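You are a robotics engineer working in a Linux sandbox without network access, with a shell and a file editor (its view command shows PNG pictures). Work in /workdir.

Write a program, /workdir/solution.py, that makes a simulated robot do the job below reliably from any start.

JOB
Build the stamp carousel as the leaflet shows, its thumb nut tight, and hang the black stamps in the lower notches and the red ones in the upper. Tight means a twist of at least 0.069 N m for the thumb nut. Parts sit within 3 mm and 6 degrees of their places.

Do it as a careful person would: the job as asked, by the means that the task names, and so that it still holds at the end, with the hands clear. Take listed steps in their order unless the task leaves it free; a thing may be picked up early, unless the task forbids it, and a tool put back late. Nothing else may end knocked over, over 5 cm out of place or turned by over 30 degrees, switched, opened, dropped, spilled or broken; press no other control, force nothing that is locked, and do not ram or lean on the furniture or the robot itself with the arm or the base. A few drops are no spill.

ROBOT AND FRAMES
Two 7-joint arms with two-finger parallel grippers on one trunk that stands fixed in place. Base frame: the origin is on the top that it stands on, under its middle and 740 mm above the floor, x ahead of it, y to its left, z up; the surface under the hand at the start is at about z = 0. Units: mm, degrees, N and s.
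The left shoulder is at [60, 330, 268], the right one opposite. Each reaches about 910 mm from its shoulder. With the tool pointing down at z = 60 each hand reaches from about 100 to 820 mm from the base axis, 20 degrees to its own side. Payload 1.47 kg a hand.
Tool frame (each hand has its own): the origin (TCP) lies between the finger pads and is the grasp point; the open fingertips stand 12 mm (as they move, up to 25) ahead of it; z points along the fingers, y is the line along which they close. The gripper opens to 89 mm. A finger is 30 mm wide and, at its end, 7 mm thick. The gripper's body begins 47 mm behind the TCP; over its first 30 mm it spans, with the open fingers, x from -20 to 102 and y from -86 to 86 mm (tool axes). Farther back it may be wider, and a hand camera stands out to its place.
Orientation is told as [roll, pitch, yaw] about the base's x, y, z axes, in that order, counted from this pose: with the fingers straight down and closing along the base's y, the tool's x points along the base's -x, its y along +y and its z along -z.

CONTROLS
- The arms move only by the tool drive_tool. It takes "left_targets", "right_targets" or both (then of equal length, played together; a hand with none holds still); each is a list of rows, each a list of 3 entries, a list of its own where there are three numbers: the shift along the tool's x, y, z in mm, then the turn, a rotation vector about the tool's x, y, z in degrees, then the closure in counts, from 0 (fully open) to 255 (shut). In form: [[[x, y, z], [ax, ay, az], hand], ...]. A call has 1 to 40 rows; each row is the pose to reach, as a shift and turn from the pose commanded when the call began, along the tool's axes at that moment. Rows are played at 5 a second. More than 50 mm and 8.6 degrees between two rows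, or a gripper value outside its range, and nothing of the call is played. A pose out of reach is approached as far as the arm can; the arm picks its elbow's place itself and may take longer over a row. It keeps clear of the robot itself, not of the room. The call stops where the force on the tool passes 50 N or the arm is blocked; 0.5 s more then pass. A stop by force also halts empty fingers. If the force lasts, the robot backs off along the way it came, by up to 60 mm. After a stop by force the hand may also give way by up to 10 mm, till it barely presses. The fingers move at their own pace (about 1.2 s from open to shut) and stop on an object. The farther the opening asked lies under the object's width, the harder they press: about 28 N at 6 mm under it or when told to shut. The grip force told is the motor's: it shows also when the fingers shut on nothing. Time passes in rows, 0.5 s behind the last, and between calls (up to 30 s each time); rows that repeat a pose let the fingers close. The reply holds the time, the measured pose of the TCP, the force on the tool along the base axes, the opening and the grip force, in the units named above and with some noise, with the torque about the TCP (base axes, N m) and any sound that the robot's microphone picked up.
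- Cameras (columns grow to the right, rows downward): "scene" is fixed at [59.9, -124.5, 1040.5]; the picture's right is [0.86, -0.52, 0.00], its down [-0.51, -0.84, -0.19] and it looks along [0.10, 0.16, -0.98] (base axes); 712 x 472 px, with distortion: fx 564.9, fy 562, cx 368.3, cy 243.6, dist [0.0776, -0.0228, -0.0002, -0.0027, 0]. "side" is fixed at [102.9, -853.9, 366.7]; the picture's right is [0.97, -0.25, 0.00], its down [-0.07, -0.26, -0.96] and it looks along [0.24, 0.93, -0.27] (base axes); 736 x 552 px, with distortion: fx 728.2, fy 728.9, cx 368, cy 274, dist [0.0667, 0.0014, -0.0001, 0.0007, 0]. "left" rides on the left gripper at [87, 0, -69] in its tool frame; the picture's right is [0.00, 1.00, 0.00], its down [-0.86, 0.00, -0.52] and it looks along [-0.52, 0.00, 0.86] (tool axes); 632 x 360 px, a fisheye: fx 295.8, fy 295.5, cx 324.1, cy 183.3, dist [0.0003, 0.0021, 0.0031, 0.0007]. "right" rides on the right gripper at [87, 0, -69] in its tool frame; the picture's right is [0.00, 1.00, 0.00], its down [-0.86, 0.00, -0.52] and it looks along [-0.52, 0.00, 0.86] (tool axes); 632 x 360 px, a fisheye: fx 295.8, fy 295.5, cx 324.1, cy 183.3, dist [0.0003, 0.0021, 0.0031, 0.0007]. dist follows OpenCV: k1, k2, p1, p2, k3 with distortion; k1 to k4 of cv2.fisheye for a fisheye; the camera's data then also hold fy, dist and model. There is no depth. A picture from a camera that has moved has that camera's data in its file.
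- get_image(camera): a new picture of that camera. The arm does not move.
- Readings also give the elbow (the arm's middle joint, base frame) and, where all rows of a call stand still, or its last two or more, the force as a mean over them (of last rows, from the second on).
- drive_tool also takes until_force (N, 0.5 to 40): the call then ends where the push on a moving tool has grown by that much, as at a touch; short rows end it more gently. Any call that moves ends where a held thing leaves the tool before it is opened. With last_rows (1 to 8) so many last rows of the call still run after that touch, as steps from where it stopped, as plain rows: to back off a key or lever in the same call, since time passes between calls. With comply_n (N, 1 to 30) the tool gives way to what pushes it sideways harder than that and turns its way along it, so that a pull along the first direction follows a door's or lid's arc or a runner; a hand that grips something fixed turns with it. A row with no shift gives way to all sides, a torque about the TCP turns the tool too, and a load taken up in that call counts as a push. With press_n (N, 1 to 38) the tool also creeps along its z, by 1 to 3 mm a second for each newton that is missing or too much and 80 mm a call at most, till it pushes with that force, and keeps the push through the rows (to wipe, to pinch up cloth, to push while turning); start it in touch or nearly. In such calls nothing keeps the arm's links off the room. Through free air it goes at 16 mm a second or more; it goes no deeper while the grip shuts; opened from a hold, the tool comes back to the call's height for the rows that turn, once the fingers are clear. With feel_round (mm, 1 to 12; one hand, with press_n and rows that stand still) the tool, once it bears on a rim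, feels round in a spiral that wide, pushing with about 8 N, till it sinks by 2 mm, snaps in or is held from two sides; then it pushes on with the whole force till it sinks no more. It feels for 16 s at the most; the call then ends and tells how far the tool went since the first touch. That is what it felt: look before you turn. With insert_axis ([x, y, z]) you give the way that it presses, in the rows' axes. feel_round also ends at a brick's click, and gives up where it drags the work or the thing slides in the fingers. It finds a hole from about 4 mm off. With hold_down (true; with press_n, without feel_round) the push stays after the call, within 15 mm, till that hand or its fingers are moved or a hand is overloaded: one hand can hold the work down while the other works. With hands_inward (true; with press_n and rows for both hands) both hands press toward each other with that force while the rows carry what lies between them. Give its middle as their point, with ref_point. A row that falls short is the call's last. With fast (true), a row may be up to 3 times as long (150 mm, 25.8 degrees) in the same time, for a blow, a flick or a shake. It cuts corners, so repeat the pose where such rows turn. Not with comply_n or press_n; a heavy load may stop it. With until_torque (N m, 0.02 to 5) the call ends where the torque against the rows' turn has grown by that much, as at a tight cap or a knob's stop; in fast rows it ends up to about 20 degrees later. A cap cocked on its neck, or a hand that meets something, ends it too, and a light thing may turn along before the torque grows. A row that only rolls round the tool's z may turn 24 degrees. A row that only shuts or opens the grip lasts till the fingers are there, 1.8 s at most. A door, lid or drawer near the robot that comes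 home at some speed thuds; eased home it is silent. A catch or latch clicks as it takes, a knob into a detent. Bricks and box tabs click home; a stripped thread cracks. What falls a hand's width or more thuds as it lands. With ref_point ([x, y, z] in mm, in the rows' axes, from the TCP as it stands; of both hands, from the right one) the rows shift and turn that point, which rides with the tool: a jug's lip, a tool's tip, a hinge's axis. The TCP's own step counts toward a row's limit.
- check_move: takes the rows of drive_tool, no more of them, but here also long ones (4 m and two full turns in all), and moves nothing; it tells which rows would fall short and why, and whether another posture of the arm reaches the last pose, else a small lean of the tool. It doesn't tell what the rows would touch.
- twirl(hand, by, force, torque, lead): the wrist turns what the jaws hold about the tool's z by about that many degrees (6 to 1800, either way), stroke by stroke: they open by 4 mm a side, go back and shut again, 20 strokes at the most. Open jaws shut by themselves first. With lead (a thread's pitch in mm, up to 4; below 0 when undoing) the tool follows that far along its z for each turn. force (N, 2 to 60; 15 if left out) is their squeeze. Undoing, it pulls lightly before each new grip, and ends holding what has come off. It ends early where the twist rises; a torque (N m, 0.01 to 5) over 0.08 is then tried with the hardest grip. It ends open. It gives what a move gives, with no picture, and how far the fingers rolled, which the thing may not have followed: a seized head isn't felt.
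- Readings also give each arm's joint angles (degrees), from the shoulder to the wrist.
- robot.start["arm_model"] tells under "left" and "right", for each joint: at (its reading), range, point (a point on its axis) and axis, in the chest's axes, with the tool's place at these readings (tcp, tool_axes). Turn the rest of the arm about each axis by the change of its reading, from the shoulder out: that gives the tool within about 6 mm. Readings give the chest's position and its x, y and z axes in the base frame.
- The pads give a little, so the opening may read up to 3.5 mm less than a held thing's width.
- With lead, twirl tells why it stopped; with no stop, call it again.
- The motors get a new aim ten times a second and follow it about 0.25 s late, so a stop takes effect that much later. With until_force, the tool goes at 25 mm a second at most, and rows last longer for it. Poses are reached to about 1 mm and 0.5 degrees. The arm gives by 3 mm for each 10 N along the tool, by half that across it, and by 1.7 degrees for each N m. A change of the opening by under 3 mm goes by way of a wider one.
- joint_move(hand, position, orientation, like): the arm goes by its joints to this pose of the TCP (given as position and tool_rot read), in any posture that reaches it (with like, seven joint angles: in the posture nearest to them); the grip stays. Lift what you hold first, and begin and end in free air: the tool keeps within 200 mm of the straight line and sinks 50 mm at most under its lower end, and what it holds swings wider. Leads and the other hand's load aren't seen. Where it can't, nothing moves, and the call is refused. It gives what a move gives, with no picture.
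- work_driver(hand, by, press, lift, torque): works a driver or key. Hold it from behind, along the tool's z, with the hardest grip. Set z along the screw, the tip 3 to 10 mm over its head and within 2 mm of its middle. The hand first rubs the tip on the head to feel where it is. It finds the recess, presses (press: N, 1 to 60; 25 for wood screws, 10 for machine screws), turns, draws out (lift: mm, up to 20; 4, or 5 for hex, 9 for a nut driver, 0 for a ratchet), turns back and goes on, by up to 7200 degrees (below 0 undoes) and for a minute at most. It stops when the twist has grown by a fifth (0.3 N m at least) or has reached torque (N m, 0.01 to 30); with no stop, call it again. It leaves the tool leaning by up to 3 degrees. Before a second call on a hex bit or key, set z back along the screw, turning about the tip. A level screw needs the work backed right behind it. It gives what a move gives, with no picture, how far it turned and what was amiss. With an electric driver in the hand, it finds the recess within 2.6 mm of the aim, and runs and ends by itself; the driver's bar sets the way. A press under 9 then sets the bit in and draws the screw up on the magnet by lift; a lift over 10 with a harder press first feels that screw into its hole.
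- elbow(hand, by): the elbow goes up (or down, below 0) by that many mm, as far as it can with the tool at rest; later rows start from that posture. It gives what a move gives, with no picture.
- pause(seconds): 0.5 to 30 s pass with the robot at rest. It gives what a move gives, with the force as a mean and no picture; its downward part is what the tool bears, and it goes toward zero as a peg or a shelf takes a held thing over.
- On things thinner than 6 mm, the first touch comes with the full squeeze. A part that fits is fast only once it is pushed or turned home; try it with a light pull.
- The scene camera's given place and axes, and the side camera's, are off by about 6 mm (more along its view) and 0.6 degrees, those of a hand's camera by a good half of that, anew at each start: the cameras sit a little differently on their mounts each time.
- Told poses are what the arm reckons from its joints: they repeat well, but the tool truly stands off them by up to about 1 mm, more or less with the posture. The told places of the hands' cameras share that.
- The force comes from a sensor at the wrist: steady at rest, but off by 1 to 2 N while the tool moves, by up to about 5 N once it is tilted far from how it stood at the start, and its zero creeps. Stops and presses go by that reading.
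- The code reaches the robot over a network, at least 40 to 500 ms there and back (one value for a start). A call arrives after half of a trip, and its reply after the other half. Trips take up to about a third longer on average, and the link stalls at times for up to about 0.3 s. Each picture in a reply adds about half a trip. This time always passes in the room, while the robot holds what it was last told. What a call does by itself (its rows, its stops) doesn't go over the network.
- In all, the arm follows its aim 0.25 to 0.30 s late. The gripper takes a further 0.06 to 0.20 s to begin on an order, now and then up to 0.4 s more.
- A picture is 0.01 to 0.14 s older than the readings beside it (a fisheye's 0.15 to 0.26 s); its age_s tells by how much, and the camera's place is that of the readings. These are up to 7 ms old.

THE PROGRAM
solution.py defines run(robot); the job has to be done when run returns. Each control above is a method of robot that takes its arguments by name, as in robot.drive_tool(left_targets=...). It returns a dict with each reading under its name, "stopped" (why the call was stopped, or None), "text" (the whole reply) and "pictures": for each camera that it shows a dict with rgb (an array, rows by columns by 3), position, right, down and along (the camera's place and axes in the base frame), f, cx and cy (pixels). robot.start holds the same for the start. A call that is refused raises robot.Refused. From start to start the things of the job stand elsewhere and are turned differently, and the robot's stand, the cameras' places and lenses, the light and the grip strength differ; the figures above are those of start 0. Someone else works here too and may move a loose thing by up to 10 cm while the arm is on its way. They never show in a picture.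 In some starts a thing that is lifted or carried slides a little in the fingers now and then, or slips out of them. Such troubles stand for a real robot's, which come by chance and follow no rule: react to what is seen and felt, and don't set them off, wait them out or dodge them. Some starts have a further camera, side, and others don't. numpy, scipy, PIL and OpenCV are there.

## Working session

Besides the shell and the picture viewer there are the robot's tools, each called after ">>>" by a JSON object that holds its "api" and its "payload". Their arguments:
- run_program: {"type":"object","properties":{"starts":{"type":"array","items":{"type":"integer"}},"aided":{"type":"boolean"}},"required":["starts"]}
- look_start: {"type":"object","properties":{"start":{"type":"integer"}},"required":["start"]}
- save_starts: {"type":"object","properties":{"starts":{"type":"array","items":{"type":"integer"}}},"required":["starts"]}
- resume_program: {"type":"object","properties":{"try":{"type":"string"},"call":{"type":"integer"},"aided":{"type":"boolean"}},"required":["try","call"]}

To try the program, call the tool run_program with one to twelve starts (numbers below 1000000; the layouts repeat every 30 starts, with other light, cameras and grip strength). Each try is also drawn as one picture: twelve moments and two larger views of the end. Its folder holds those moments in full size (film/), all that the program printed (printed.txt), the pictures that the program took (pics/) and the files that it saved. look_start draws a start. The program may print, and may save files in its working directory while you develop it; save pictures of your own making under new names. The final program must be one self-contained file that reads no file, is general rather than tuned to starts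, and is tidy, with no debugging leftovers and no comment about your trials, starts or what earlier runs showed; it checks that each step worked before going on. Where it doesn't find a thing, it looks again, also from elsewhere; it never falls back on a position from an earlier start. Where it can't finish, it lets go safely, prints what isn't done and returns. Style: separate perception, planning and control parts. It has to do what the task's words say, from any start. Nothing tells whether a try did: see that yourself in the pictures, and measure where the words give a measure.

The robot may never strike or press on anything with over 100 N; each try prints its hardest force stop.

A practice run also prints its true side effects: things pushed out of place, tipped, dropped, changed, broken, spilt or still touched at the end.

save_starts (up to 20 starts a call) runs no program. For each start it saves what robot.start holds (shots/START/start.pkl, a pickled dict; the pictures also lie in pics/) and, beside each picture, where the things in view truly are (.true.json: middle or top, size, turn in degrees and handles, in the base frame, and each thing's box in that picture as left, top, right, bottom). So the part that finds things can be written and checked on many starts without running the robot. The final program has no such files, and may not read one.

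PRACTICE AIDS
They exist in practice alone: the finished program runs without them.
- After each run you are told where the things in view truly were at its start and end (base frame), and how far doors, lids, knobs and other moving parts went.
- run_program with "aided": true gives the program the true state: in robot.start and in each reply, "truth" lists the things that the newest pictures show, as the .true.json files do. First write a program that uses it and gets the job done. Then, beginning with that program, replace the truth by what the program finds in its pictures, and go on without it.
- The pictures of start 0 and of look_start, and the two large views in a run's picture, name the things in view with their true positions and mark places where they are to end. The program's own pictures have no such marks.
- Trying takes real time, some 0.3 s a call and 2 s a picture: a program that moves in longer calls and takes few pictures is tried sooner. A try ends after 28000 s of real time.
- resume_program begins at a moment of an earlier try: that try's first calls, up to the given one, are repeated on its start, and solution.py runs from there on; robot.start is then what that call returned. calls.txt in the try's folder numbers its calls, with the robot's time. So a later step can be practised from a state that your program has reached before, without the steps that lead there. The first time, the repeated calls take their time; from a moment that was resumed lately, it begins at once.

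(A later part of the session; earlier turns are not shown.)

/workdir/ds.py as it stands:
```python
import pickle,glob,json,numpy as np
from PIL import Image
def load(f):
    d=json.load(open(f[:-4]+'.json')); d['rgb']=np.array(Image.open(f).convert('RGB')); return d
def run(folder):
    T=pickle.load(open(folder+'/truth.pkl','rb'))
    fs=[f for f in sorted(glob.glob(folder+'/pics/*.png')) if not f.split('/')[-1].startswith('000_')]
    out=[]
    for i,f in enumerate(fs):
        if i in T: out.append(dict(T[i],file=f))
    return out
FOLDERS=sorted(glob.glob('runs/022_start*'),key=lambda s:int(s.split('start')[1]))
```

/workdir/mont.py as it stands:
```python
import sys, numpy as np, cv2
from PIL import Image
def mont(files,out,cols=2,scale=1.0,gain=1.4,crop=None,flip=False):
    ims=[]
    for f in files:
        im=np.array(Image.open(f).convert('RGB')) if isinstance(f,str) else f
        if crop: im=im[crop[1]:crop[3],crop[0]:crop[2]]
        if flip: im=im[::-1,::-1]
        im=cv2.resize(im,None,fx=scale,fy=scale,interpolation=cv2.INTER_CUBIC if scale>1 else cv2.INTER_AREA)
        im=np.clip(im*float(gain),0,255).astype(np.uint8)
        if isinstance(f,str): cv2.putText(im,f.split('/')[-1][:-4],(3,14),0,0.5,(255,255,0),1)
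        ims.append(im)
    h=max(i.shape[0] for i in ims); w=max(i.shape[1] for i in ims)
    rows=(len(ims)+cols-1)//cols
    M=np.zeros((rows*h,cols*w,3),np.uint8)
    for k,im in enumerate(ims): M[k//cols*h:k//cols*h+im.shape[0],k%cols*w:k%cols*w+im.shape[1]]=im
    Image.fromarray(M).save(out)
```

```bash
cd /workdir && ls && wc -l src/*.py dev.py ds.py tmp/exp_truth.py
```

```text
cam0.py
dev.py
ds.py
fit0.py
k1.py
kin0.py
lib0.py
mont.py
pics
runs
shots
solution.py
src
start0
tmp
  231 src/a_models.py
  271 src/b_vision.py
   57 dev.py
   12 ds.py
  192 tmp/exp_truth.py
  763 total
```

```bash
cd /workdir && cat src/a_models.py
```

```text
"""Builds the stamp carousel and hangs its stamps.

Units are mm, degrees and N, in the robot's base frame unless a name says otherwise.
The file has five parts: models, perception, planning, control and the job itself.
"""
import itertools
from dataclasses import dataclass, replace

import cv2
import numpy as np
from scipy.spatial.transform import Rotation

# ======================================================================================
# Models: geometry, the parts and the hand
# ======================================================================================

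UP = np.array([0.0, 0.0, 1.0])
DARK, WHITE, RED, WOOD, STEEL, BRASS = MATERIALS = range(6)
BOARD_TOP = 8.0


def norm(v):
    return np.linalg.norm(v, axis=-1)


def unit(v):
    return v / np.maximum(norm(v), 1e-9)[..., None]


def dot(a, b):
    return (a * b).sum(-1)


def wrap(angle, period=360.0):
    return (angle + period / 2) % period - period / 2


def heading(azimuth):
    a = np.radians(azimuth)
    return np.stack([np.cos(a), np.sin(a), 0 * a], -1)


def azimuth_of(v):
    return np.degrees(np.arctan2(v[..., 1], v[..., 0]))


def rotation(vector):
    return Rotation.from_rotvec(vector, degrees=True).as_matrix()


def leaning(azimuth, lean):
    """Axes whose z leans from the vertical toward the azimuth."""
    return rotation(UP * azimuth) @ rotation([0, lean, 0])


class Shape:
    """A part in its own frame: origin in the middle of its underside, z along its axis.

    pieces: convex bodies of revolution, each a material and (radius, height) corners.
    marks: round patches that face up or down, each (material, radius, height, facing);
        with a radius below zero the material lies outside the circle.
    notches: (count, radius of their inner ends), cut into the first piece.
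    rests: the ways it can lie besides upright, each (lean of its axis, height of its middle).
    """
    SPACING = 2.5

    def __init__(self, name, pieces, marks=(), notches=None, rests=()):
        self.name, self.notches, self.rests = name, notches, rests
        self.materials = np.array([material for material, _ in pieces])
        self.bounds = np.array([(max(r for r, _ in corners), corners[0][1], corners[-1][1])
                                for _, corners in pieces], float)
        self.radius, self.height = self.bounds[:, 0].max(), self.bounds[:, 2].max()
        creases, sides = [], []
        for index, (material, corners) in enumerate(pieces):
            if notches and index == 0:
                creases += self._notched_rim(*self.bounds[0], material)
                continue
            line = np.array([(0, corners[0][1]), *corners, (0, corners[-1][1])], float)
            steps = np.diff(line, axis=0)
            normals = unit(steps[:, ::-1] * [1, -1])
            for k in range(1, len(line) - 1):
                creases += self._ring(*line[k], normals[k - 1], normals[k], material, index)
            for start, step, normal in zip(line[1:-2], steps[1:-1], normals[1:-1]):
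                sides += [[*(start + t * step), *normal, material, index]
                          for t in self._spread(norm(step))]
        for material, radius, height, facing in marks:
            index = abs(self.bounds[:, 2 if facing > 0 else 1] - height).argmin()
            creases += self._ring(radius, height, (0, facing), (0, 0), material, index)
        self.creases, self.sides = np.array(creases), np.array(sides)

    def _spread(self, length, least=1):
        count = max(least, round(length / self.SPACING))
        return (np.arange(count) + 0.5) / count

    def _ring(self, radius, height, below, above, material, piece):
        """Crease rows: point, tangent, outward way, the two face normals, material, piece."""
        rows = []
        for out in heading(360 * self._spread(2 * np.pi * min(radius, 30), 12)):
            first, second = (out * r + UP * z for r, z in (below, above))
            outward = first + second if any(above) else out
            rows.append([*(out * radius + UP * height), *np.cross(UP, out), *outward,
                         *first, *second, material, piece])
        return rows

    def _notched_rim(self, radius, bottom, top, material):
        count, inner = self.notches
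        mouth = np.degrees(np.arcsin(NOTCH_MOUTH / 2 / radius))
        throat = np.sqrt(radius ** 2 - NOTCH_MOUTH ** 2 / 4) - NOTCH_LEAD
        half = NOTCH_WIDTH / 2
        corners = np.vstack([radius * heading(-mouth), [throat, -half, 0], [inner, -half, 0],
                             [inner, half, 0], [throat, half, 0],
                             radius * heading(np.linspace(mouth, 360 / count - mouth, 11))])
        rows = []
        for k in range(count):
            line = corners @ rotation(UP * 360 * k / count).T
            for start, step in zip(line, np.diff(line, axis=0)):
                out = unit(np.cross(step, UP))
                for t in self._spread(norm(step) * 0.7):
                    for height, face in ((bottom, -UP), (top, UP)):
                        rows.append([*(start + t * step + UP * height), *unit(step),
                                     *out, *face, 0, 0, 0, material, 0])
        return rows

    def outline(self, eye):
        """Outline seen from a point: points, outward normals, materials and pieces."""
        c = self.creases
        sight = eye - c[:, :3]
        c = c[(dot(c[:, 9:12], sight) > 0) != (dot(c[:, 12:15], sight) > 0)]
        normals = unit(np.cross(c[:, 3:6], eye - c[:, :3]))
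        found = [np.c_[c[:, :3], normals * np.sign(dot(normals, c[:, 6:9]))[:, None], c[:, 15:]]]
        r, z, nr, nz = self.sides[:, :4].T
        cosine = (r - nz * (eye[2] - z) / nr) / max(norm(eye[:2]), 1e-6)
        s = self.sides[abs(cosine) < 1]
        for sign in (-1, 1):
            out = heading(azimuth_of(eye) + sign * np.degrees(np.arccos(cosine[abs(cosine) < 1])))
            found.append(np.c_[out * s[:, :1] + UP * s[:, 1:2],
                               out * s[:, 2:3] + UP * s[:, 3:4], s[:, 4:]])
        found = np.vstack(found)
        return found[:, :3], found[:, 3:6], found[:, 6].astype(int), found[:, 7].astype(int)


def stamp_shape(name, colour, base, rest):
    return Shape(name, [(WOOD, [(base - 0.6, 0), (base - 0.1, 11.2), (7, 17)]),
                        (WOOD, [(7, 17), (4.4, 22)]), (WOOD, [(4.4, 22), (4.4, 46)]),
                        (colour, [(11.2, 46), (11.6, 60), (9.4, 63.2), (3.2, 65.3)])],
                 marks=[(BRASS, 3.2, 65.3, 1)], rests=[rest])


def disc_shape(name, radius, notches):
    return Shape(name, [(WHITE, [(radius, 0), (radius, 3.9)]), (WHITE, [(12, 4), (12, 18)])],
                 marks=[(DARK, 5.1, 18, 1)], notches=notches)


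NOTCH_WIDTH, NOTCH_MOUTH, NOTCH_LEAD = 11.6, 17.0, 5.0
FOOT = Shape('foot', [(DARK, [(63.6, 1), (63.6, 7.2), (10, 18)]), (STEEL, [(5, 18), (5, 184)]),
                      (STEEL, [(3.3, 184), (3.0, 198.5)])])
SLEEVE = Shape('sleeve', [(STEEL, [(9, 0), (9, 65)])],
               marks=[(DARK, 5.1, 65, 1), (WHITE, -5.1, 65, 1), (STEEL, 9, 65, 1)], rests=[(90, 9)])
LARGE_DISC = disc_shape('large disc', 82.8, (6, 63))
SMALL_DISC = disc_shape('small disc', 50.8, (4, 32))
NUT = Shape('thumb nut', [(DARK, [(9, 0), (9, 20.5)]), (DARK, [(15.3, 20.5), (15.5, 32.3), (13.5, 34.4)])],
            rests=[(74, 14), (180, 17.2)])
BLACK_STAMP = stamp_shape('black stamp', DARK, 18, (97, 15))
RED_STAMP = stamp_shape('red stamp', RED, 13, (91.5, 12.3))


@dataclass(eq=False)
class Thing:
    """A part at a place: its origin and its axes (as columns)."""
    shape: Shape
    origin: np.ndarray
    axes: np.ndarray

    @property
    def axis(self):
        return self.axes[:, 2]

    @property
    def yaw(self):
        return azimuth_of(self.axes[:, 0])

    @property
    def middle(self):
        return self.at(self.shape.height / 2)

    @property
    def lean(self):
        return np.degrees(np.arccos(np.clip(self.axis[2], -1, 1)))

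    @property
    def skin(self):
        """Points on the edges of its pieces."""
        return self.origin + self.shape.creases[::2, :3] @ self.axes.T

    def at(self, height):
        return self.origin + self.axis * height

    def local(self, points):
        return (points - self.origin) @ self.axes

    def moved(self, shift, turn=(0, 0, 0)):
        """The same part, shifted and turned about its middle."""
        turn = rotation(turn)
        return Thing(self.shape, self.middle + shift + turn @ (self.origin - self.middle),
                     turn @ self.axes)


@dataclass
class Board:
    """The wooden board that the parts stand on; its first axis runs along its length."""
    centre: np.ndarray
    axes: np.ndarray
    half: np.ndarray

    def beyond(self, points):
        """How far the points lie outside the board's edge (below zero: inside)."""
        return (abs((points - self.centre) @ self.axes)[..., :2] - self.half).max(-1)

    def grid(self, step, margin=0.0):
        along, across = (np.arange(-h - margin, h + margin + 1e-6, step) for h in self.half)
        flat = np.array([(a, b, 0) for a in along for b in across])
        return self.centre + flat @ self.axes.T


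def distance_to(thing, points):
    """Distance of the points from the thing's pieces, taken as cylinders (below zero: inside)."""
    local = thing.local(points)[..., None, :]
    radius, bottom, top = thing.shape.bounds.T
    out, along = norm(local[..., :2]) - radius, np.maximum(bottom - local[..., 2], local[..., 2] - top)
    outside = np.hypot(np.maximum(out, 0), np.maximum(along, 0))
    return (outside + np.minimum(np.maximum(out, along), 0)).min(-1)
```

```bash
cd /workdir && cat src/b_vision.py
```

```text
# ======================================================================================
# Perception: outlines of the models are matched with edges in the pictures
# ======================================================================================

# Colours are counted relative to the board's. For each material: the mix of red, green and
# blue that falls across its outline, and by how much the same mix of logarithms falls.
EDGE_MIX = np.array([[-1, 0, 0], [0, 0, 1], [1, -1, 0], [1, 0, -1], [-1, 0, 1], [0, 1, 0]], np.float32)
EDGE_FALL = np.array([0.5, 0.2, 0.35, 0.15, 0.2, 0.35], np.float32)
EDGE_WORTH = np.array([1, 1, 1, 1, 0.5, 0.6])


def ramp(value, zero, one):
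    return np.clip((value - zero) / (one - zero), 0, 1)


class View:
    """A picture with its camera's model and place."""

    def __init__(self, picture, eye=None, axes=None):
        self.rgb = cv2.GaussianBlur(picture['rgb'].astype(np.float32), (0, 0), 0.7)
        self.eye, self.axes = camera_place(picture) if eye is None else (eye, axes)
        self.focal = np.array([picture['f'], picture.get('fy', picture['f'])])
        self.centre = np.array([picture['cx'], picture['cy']])
        self.dist = np.array(picture.get('dist', np.zeros(5)), float)
        self.fisheye = picture.get('model') == 'fisheye'
        rim = cv2.GaussianBlur(self.rgb.max(2), (0, 0), 2) < 4
        self.blocked = cv2.dilate(rim.astype(np.float32), np.ones((9, 9)))
        self.image = self.looks = None

    def shift(self, twist):
        """Corrects the camera's place by a shift and a turn in its own axes."""
        self.eye, self.axes = self.eye + self.axes @ twist[:3], self.axes @ rotation(twist[3:])

    def project(self, points):
        q, k = (points - self.eye) @ self.axes, self.dist
        if self.fisheye:
            r = np.hypot(q[..., 0], q[..., 1]) + 1e-9
            t = np.arctan2(r, q[..., 2])
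            t2 = np.minimum(t * t, 2.0)
            flat = q[..., :2] * (t / r * (1 + t2 * np.polyval(k[3::-1], t2)))[..., None]
        else:
            flat = q[..., :2] / np.maximum(q[..., 2:], 1.0)
            x, y = flat[..., 0], flat[..., 1]
            r2 = np.minimum(x * x + y * y, 1.5)
            flat = flat * (1 + r2 * np.polyval(k[[4, 1, 0]], r2))[..., None] + np.stack(
                [2 * k[2] * x * y + k[3] * (r2 + 2 * x * x),
                 2 * k[3] * x * y + k[2] * (r2 + 2 * y * y)], -1)
        return (flat * self.focal + self.centre).astype(np.float32)

    def sample(self, image, points):
        """The image's values at a 2-d array of points; NaN outside the picture."""
        return cv2.remap(image, self.project(points), None, cv2.INTER_LINEAR, borderValue=(np.nan,) * 4)

    def block(self, corners):
        """Leaves out the part of the picture that a convex body covers."""
        cv2.fillConvexPoly(self.blocked, cv2.convexHull(self.project(corners).astype(np.int32)), 1)

    def colour_of(self, board):
        points = board.grid(8, -10)[None]
        return np.median(self.sample(self.rgb, points)[self.sample(self.blocked, points) == 0], 0)

    def balance(self, board_colour):
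        """Prepares, for each material, how like it each pixel is and its edge measure."""
        self.image = np.where(self.blocked[..., None] > 0, np.nan, self.rgb / board_colour).astype(np.float32)
        logs = np.log(self.image + 0.03)
        level, redness, warmth = logs[..., 0], logs[..., 0] - logs[..., 1], logs[..., 0] - logs[..., 2]
        likeness = {DARK: ramp(level, -0.4, -0.7) * ramp(redness, 0.45, 0.3),
                    WHITE: ramp(warmth, -0.1, -0.25) * ramp(level, -0.9, -0.5),
                    RED: ramp(redness, 0.25, 0.45),
                    WOOD: ramp(warmth, 0.03, 0.12) * ramp(redness, 0.45, 0.3) * ramp(level, -1.5, -1.1),
                    STEEL: ramp(warmth, -0.05, -0.2) * ramp(level, -1.1, -0.7),
                    BRASS: ramp(warmth, 0.0, 0.15) * ramp(level, -0.9, -0.5)}
        self.looks = [np.dstack([likeness[m], logs @ EDGE_MIX[m] / EDGE_FALL[m]]).astype(np.float32)
                      for m in MATERIALS]


def camera_place(picture):
    u, _, v = np.linalg.svd(np.array([picture[k] for k in ('right', 'down', 'along')], float).T)
    return np.array(picture['position'], float), u @ v


def find_board(view):
    """The largest warm-coloured patch on the table in front of the robot, or None."""
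    step = 4.0
    x, y = np.meshgrid(np.arange(80, 640, step), np.arange(-520, 520, step), indexing='ij')
    points = np.stack([x, y, np.full_like(x, BOARD_TOP)], -1)
    rgb = np.nan_to_num(view.sample(view.rgb, points)) + 3
    warmth = np.log(rgb[..., 0] / rgb[..., 2])
    lit = rgb.min(2) > 25
    if not lit.any():
        return None
    wood = lit & (warmth > np.percentile(warmth[lit], 30) + 0.3)
    wood = cv2.morphologyEx(wood.astype(np.uint8), cv2.MORPH_OPEN, np.ones((2, 2)))
    count, labels, stats, _ = cv2.connectedComponentsWithStats(wood)
    if count < 2:
        return None
    patch = points[labels == 1 + stats[1:, cv2.CC_STAT_AREA].argmax()]
    centre, size, angle = cv2.minAreaRect(patch[:, :2].astype(np.float32))
    if min(size) < 180 or max(size) < 500:
        return None
    angle = 90 + wrap(angle + (90 if size[1] > size[0] else 0) - 90, 180)
    return Board(np.array([*centre, BOARD_TOP]), rotation(UP * angle), np.array(sorted(size)[::-1]) / 2)


def crossed(thing, points, eye, through=False):
    """For each point and piece of the thing: does the sight line to the point cross the piece?"""
    start = thing.local(eye)
    way = thing.local(points) - start
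    radius, bottom, top = thing.shape.bounds.T
    rise = np.where(abs(way[:, 2:]) < 1e-6, 1e-6, way[:, 2:])
    a, b = (bottom - start[2]) / rise, (top - start[2]) / rise
    first = np.maximum(np.minimum(a, b), 0)
    last = np.minimum(np.maximum(a, b), 9 if through else 0.999)
    nearest = -(way[:, :2] @ start[:2]) / (dot(way[:, :2], way[:, :2]) + 1e-9)
    along = np.clip(nearest[:, None], first, last)
    return (first < last) & (norm(start[:2] + along[..., None] * way[:, None, :2]) < radius)


def visible_outline(thing, view, others=()):
    """Points, outward normals and materials of the outline that nothing known hides."""
    points, normals, materials, pieces = thing.shape.outline(thing.local(view.eye))
    points, normals = thing.origin + points @ thing.axes.T, normals @ thing.axes.T
    alike = materials[:, None] == thing.shape.materials
    hidden = crossed(thing, points, view.eye) | alike & crossed(thing, points + normals, view.eye, True)
    keep = ~(hidden & (pieces[:, None] != np.arange(len(thing.shape.bounds)))).any(1)
    for other in others:
        keep &= ~crossed(other, points, view.eye).any(1)
    return points[keep], normals[keep], materials[keep]


def match(thing, views, others=(), shifts=np.zeros((1, 3)), slack=0.0, most=200):
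    """How well the thing, at each shift, shows in the views (0 to 1) and how much of it is in view."""
    found, counted = np.zeros((2, len(shifts), len(MATERIALS)))
    for view in views:
        points, normals, materials = visible_outline(thing, view, others)
        across = normals * np.maximum(1.6 * norm(points - view.eye) / view.focal[0], 1.2 + slack)[:, None]
        for m in np.unique(materials):
            chosen = np.flatnonzero(materials == m)
            every = -(-len(chosen) // most)
            chosen = chosen[::every]
            inside, outside = (view.sample(view.looks[m], points[chosen] + side * across[chosen] + shifts[:, None])
                               for side in (-1, 1))
            fit = inside[..., 0] * np.clip(inside[..., 1] - outside[..., 1], 0, 1)
            found[:, m] += every * np.nansum(fit, 1)
            counted[:, m] += every * (~np.isnan(fit)).sum(1)
    weights = EDGE_WORTH / (counted + 12)
    return (found * weights).sum(1) / (counted * weights + 0.01).sum(1), counted.sum(1)


def measure_edges(view, points, normals, materials, reach):
    """For each outline point: its edge's distance outward (pixels), the edge's contrast, mm per pixel."""
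    pixel = norm(points - view.eye) / view.focal[0]
    steps = np.arange(-reach - 1.5, reach + 1.6, 0.5)
    probes = points[:, None] + (pixel[:, None] * steps)[..., None] * normals[:, None]
    profile = dot(view.sample(view.image, probes), EDGE_MIX[materials][:, None])
    fall = np.nan_to_num(profile[:, :-4] - profile[:, 4:], nan=-1.0)
    best = np.clip(fall.argmax(1), 1, fall.shape[1] - 2)
    a, b, c = (fall[np.arange(len(best)), best + k] for k in (-1, 0, 1))
    peak = steps[best + 2] + 0.5 * np.clip(0.5 * (a - c) / np.minimum(a - 2 * b + c, -1e-6), -1, 1)
    whole = ~np.isnan(profile[:, 2 * reach - 2:2 * reach + 9]).any(1) & (np.minimum(a, c) > -1)
    return peak, np.where(whole & (b >= a) & (b >= c), b, 0), pixel


def freedom(shift, turn=(0, 0, 0), azimuth=0.0):
    """A pose's likely errors as a matrix; the axes run along the azimuth, to its left and up."""
    return np.kron(np.eye(2), rotation(UP * azimuth)) * np.r_[shift, turn]


def refine(things, freedoms, views, others=(), reaches=(6, 4, 2, 2), calibrate=False):
    """Fits the things to the edges in the views. Returns them and the correction of the camera's mount.

    With calibrate, the views are corrected too: by the mount that they share and a little each.
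    """
    freedoms = list(freedoms)
    if calibrate:
        freedoms += [freedom([0.3] * 3, [0.08] * 3)] * len(views) + [freedom([3] * 3, [0.4] * 3)]
    state, fitted = np.zeros((len(freedoms), 6)), list(things)
    for reach in reaches:
        rows, gaps, weights = [np.zeros((0, state.size))], [], []
        for (k, view), (index, thing) in itertools.product(enumerate(views), enumerate(fitted)):
            rest = [t for t in (*fitted, *others) if t is not thing]
            points, normals, materials = visible_outline(thing, view, rest)
            if len(points) == 0:
                continue
            gap, contrast, pixel = measure_edges(view, points, normals, materials, reach)
            row = np.zeros((len(points), *state.shape))
            lever = np.radians(np.cross(points - thing.middle, normals))
            row[:, index] = np.c_[normals, lever] @ freedoms[index]
            for slot in (len(things) + k, -1) if calibrate else ():
                lever = np.radians(np.cross(points - view.eye, normals))
                row[:, slot] = -np.c_[normals @ view.axes, lever @ view.axes] @ freedoms[slot]
            rows.append(row.reshape(len(points), -1) / pixel[:, None])
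            gaps.extend(gap)
            weights.extend(ramp(contrast, 0.03, 0.18))
        rows, gaps, weights = np.vstack(rows), np.array(gaps), np.array(weights)
        step = np.zeros(state.size)
        for spread in np.geomspace(reach, max(reach / 4, 0.6), 6):
            trust = weights / (1 + ((gaps - rows @ step) / spread) ** 2) ** 2
            step = np.linalg.solve((rows.T * trust) @ rows + np.eye(state.size),
                                   rows.T @ (trust * gaps) - state.ravel())
        step = step.reshape(state.shape)
        state += step
        fitted = [thing.moved(*np.split(free @ s, 2)) for thing, free, s in zip(things, freedoms, state)]
        for slot, view in enumerate(views if calibrate else (), len(things)):
            view.shift(freedoms[slot] @ step[slot] + freedoms[-1] @ step[-1])
    return fitted, (freedoms[-1] @ state[-1] if calibrate else None)


SEEN = 0.5


def best_yaw(disc, views, others):
    half = 180 / disc.shape.notches[0]
    return max((disc.moved(0, UP * yaw) for yaw in np.arange(-half, half, 2.0)),
               key=lambda turned: match(turned, views, others, slack=0.5)[0][0])


def settle(thing, views, others=()):
    """Fits a part that rests about where it is said to; returns it and how well it shows."""
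    if 20 < thing.lean < 160:
        free = freedom([5, 5, 1.5 * len(views) - 1], [0, 3 * len(views), 10], azimuth_of(thing.axis))
    else:
        free = freedom([5, 5, 0], [0, 0, 4 if thing.shape.notches else 0])
    (thing,), _ = refine([thing], [free], views, others)
    return thing, match(thing, views, others)[0][0]


def rest_poses(shape, fallen):
    """The ways a part can rest with its middle over the origin."""
    rests = [(0, shape.height / 2), *(shape.rests if fallen else ())]
    return [Thing(shape, UP * height - leaning(azimuth, lean)[:, 2] * shape.height / 2, leaning(azimuth, lean))
            for lean, height in rests for azimuth in (range(0, 360, 12) if lean % 180 else [0])]


def search(shape, views, places, others=(), fallen=False, count=1):
    """Up to count parts of that shape that rest on any of the places, the clearest first."""
    _, tiles = np.unique(places // [48, 48, 40], axis=0, return_inverse=True)
    guesses = []
    for tile in range(tiles.max() + 1):
        spots = places[tiles.ravel() == tile]
        centre = spots.mean(0)
        for pose in rest_poses(shape, fallen):
            scores, _ = match(pose.moved(centre), views, shifts=spots - centre, slack=1.2, most=20)
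            guesses.append((scores.max(), pose.moved(spots[scores.argmax()])))
    results = []
    for score, guess in sorted(guesses, key=lambda g: -g[0]):
        if score < SEEN / 2 or len(results) >= 2 * count + 8:
            break
        if overlaps(guess, others) or any(norm(guess.origin - t.origin) < 8 for t, _ in results):
            continue
        if shape.notches:
            guess = best_yaw(guess, views, others)
        results.append(settle(guess, views, others))
    found = []
    for thing, score in sorted(results, key=lambda r: -r[1]):
        if score > SEEN and not overlaps(thing, [*others, *found]):
            found.append(thing)
    search.log=sorted([round(float(r[1]),2) for r in results])[::-1]
    return found[:count]


def overlaps(thing, others):
    core = np.vstack([thing.skin, thing.at(np.linspace(0, thing.shape.height, 12)[:, None])])
    for other in others:
        if norm(other.middle - thing.middle) < 200:
            depth = -distance_to(other, core)
            if depth.max() > 6 or (depth > 0).mean() > 0.3 or norm(other.middle - thing.middle) < 15:
                return True
    return False
```

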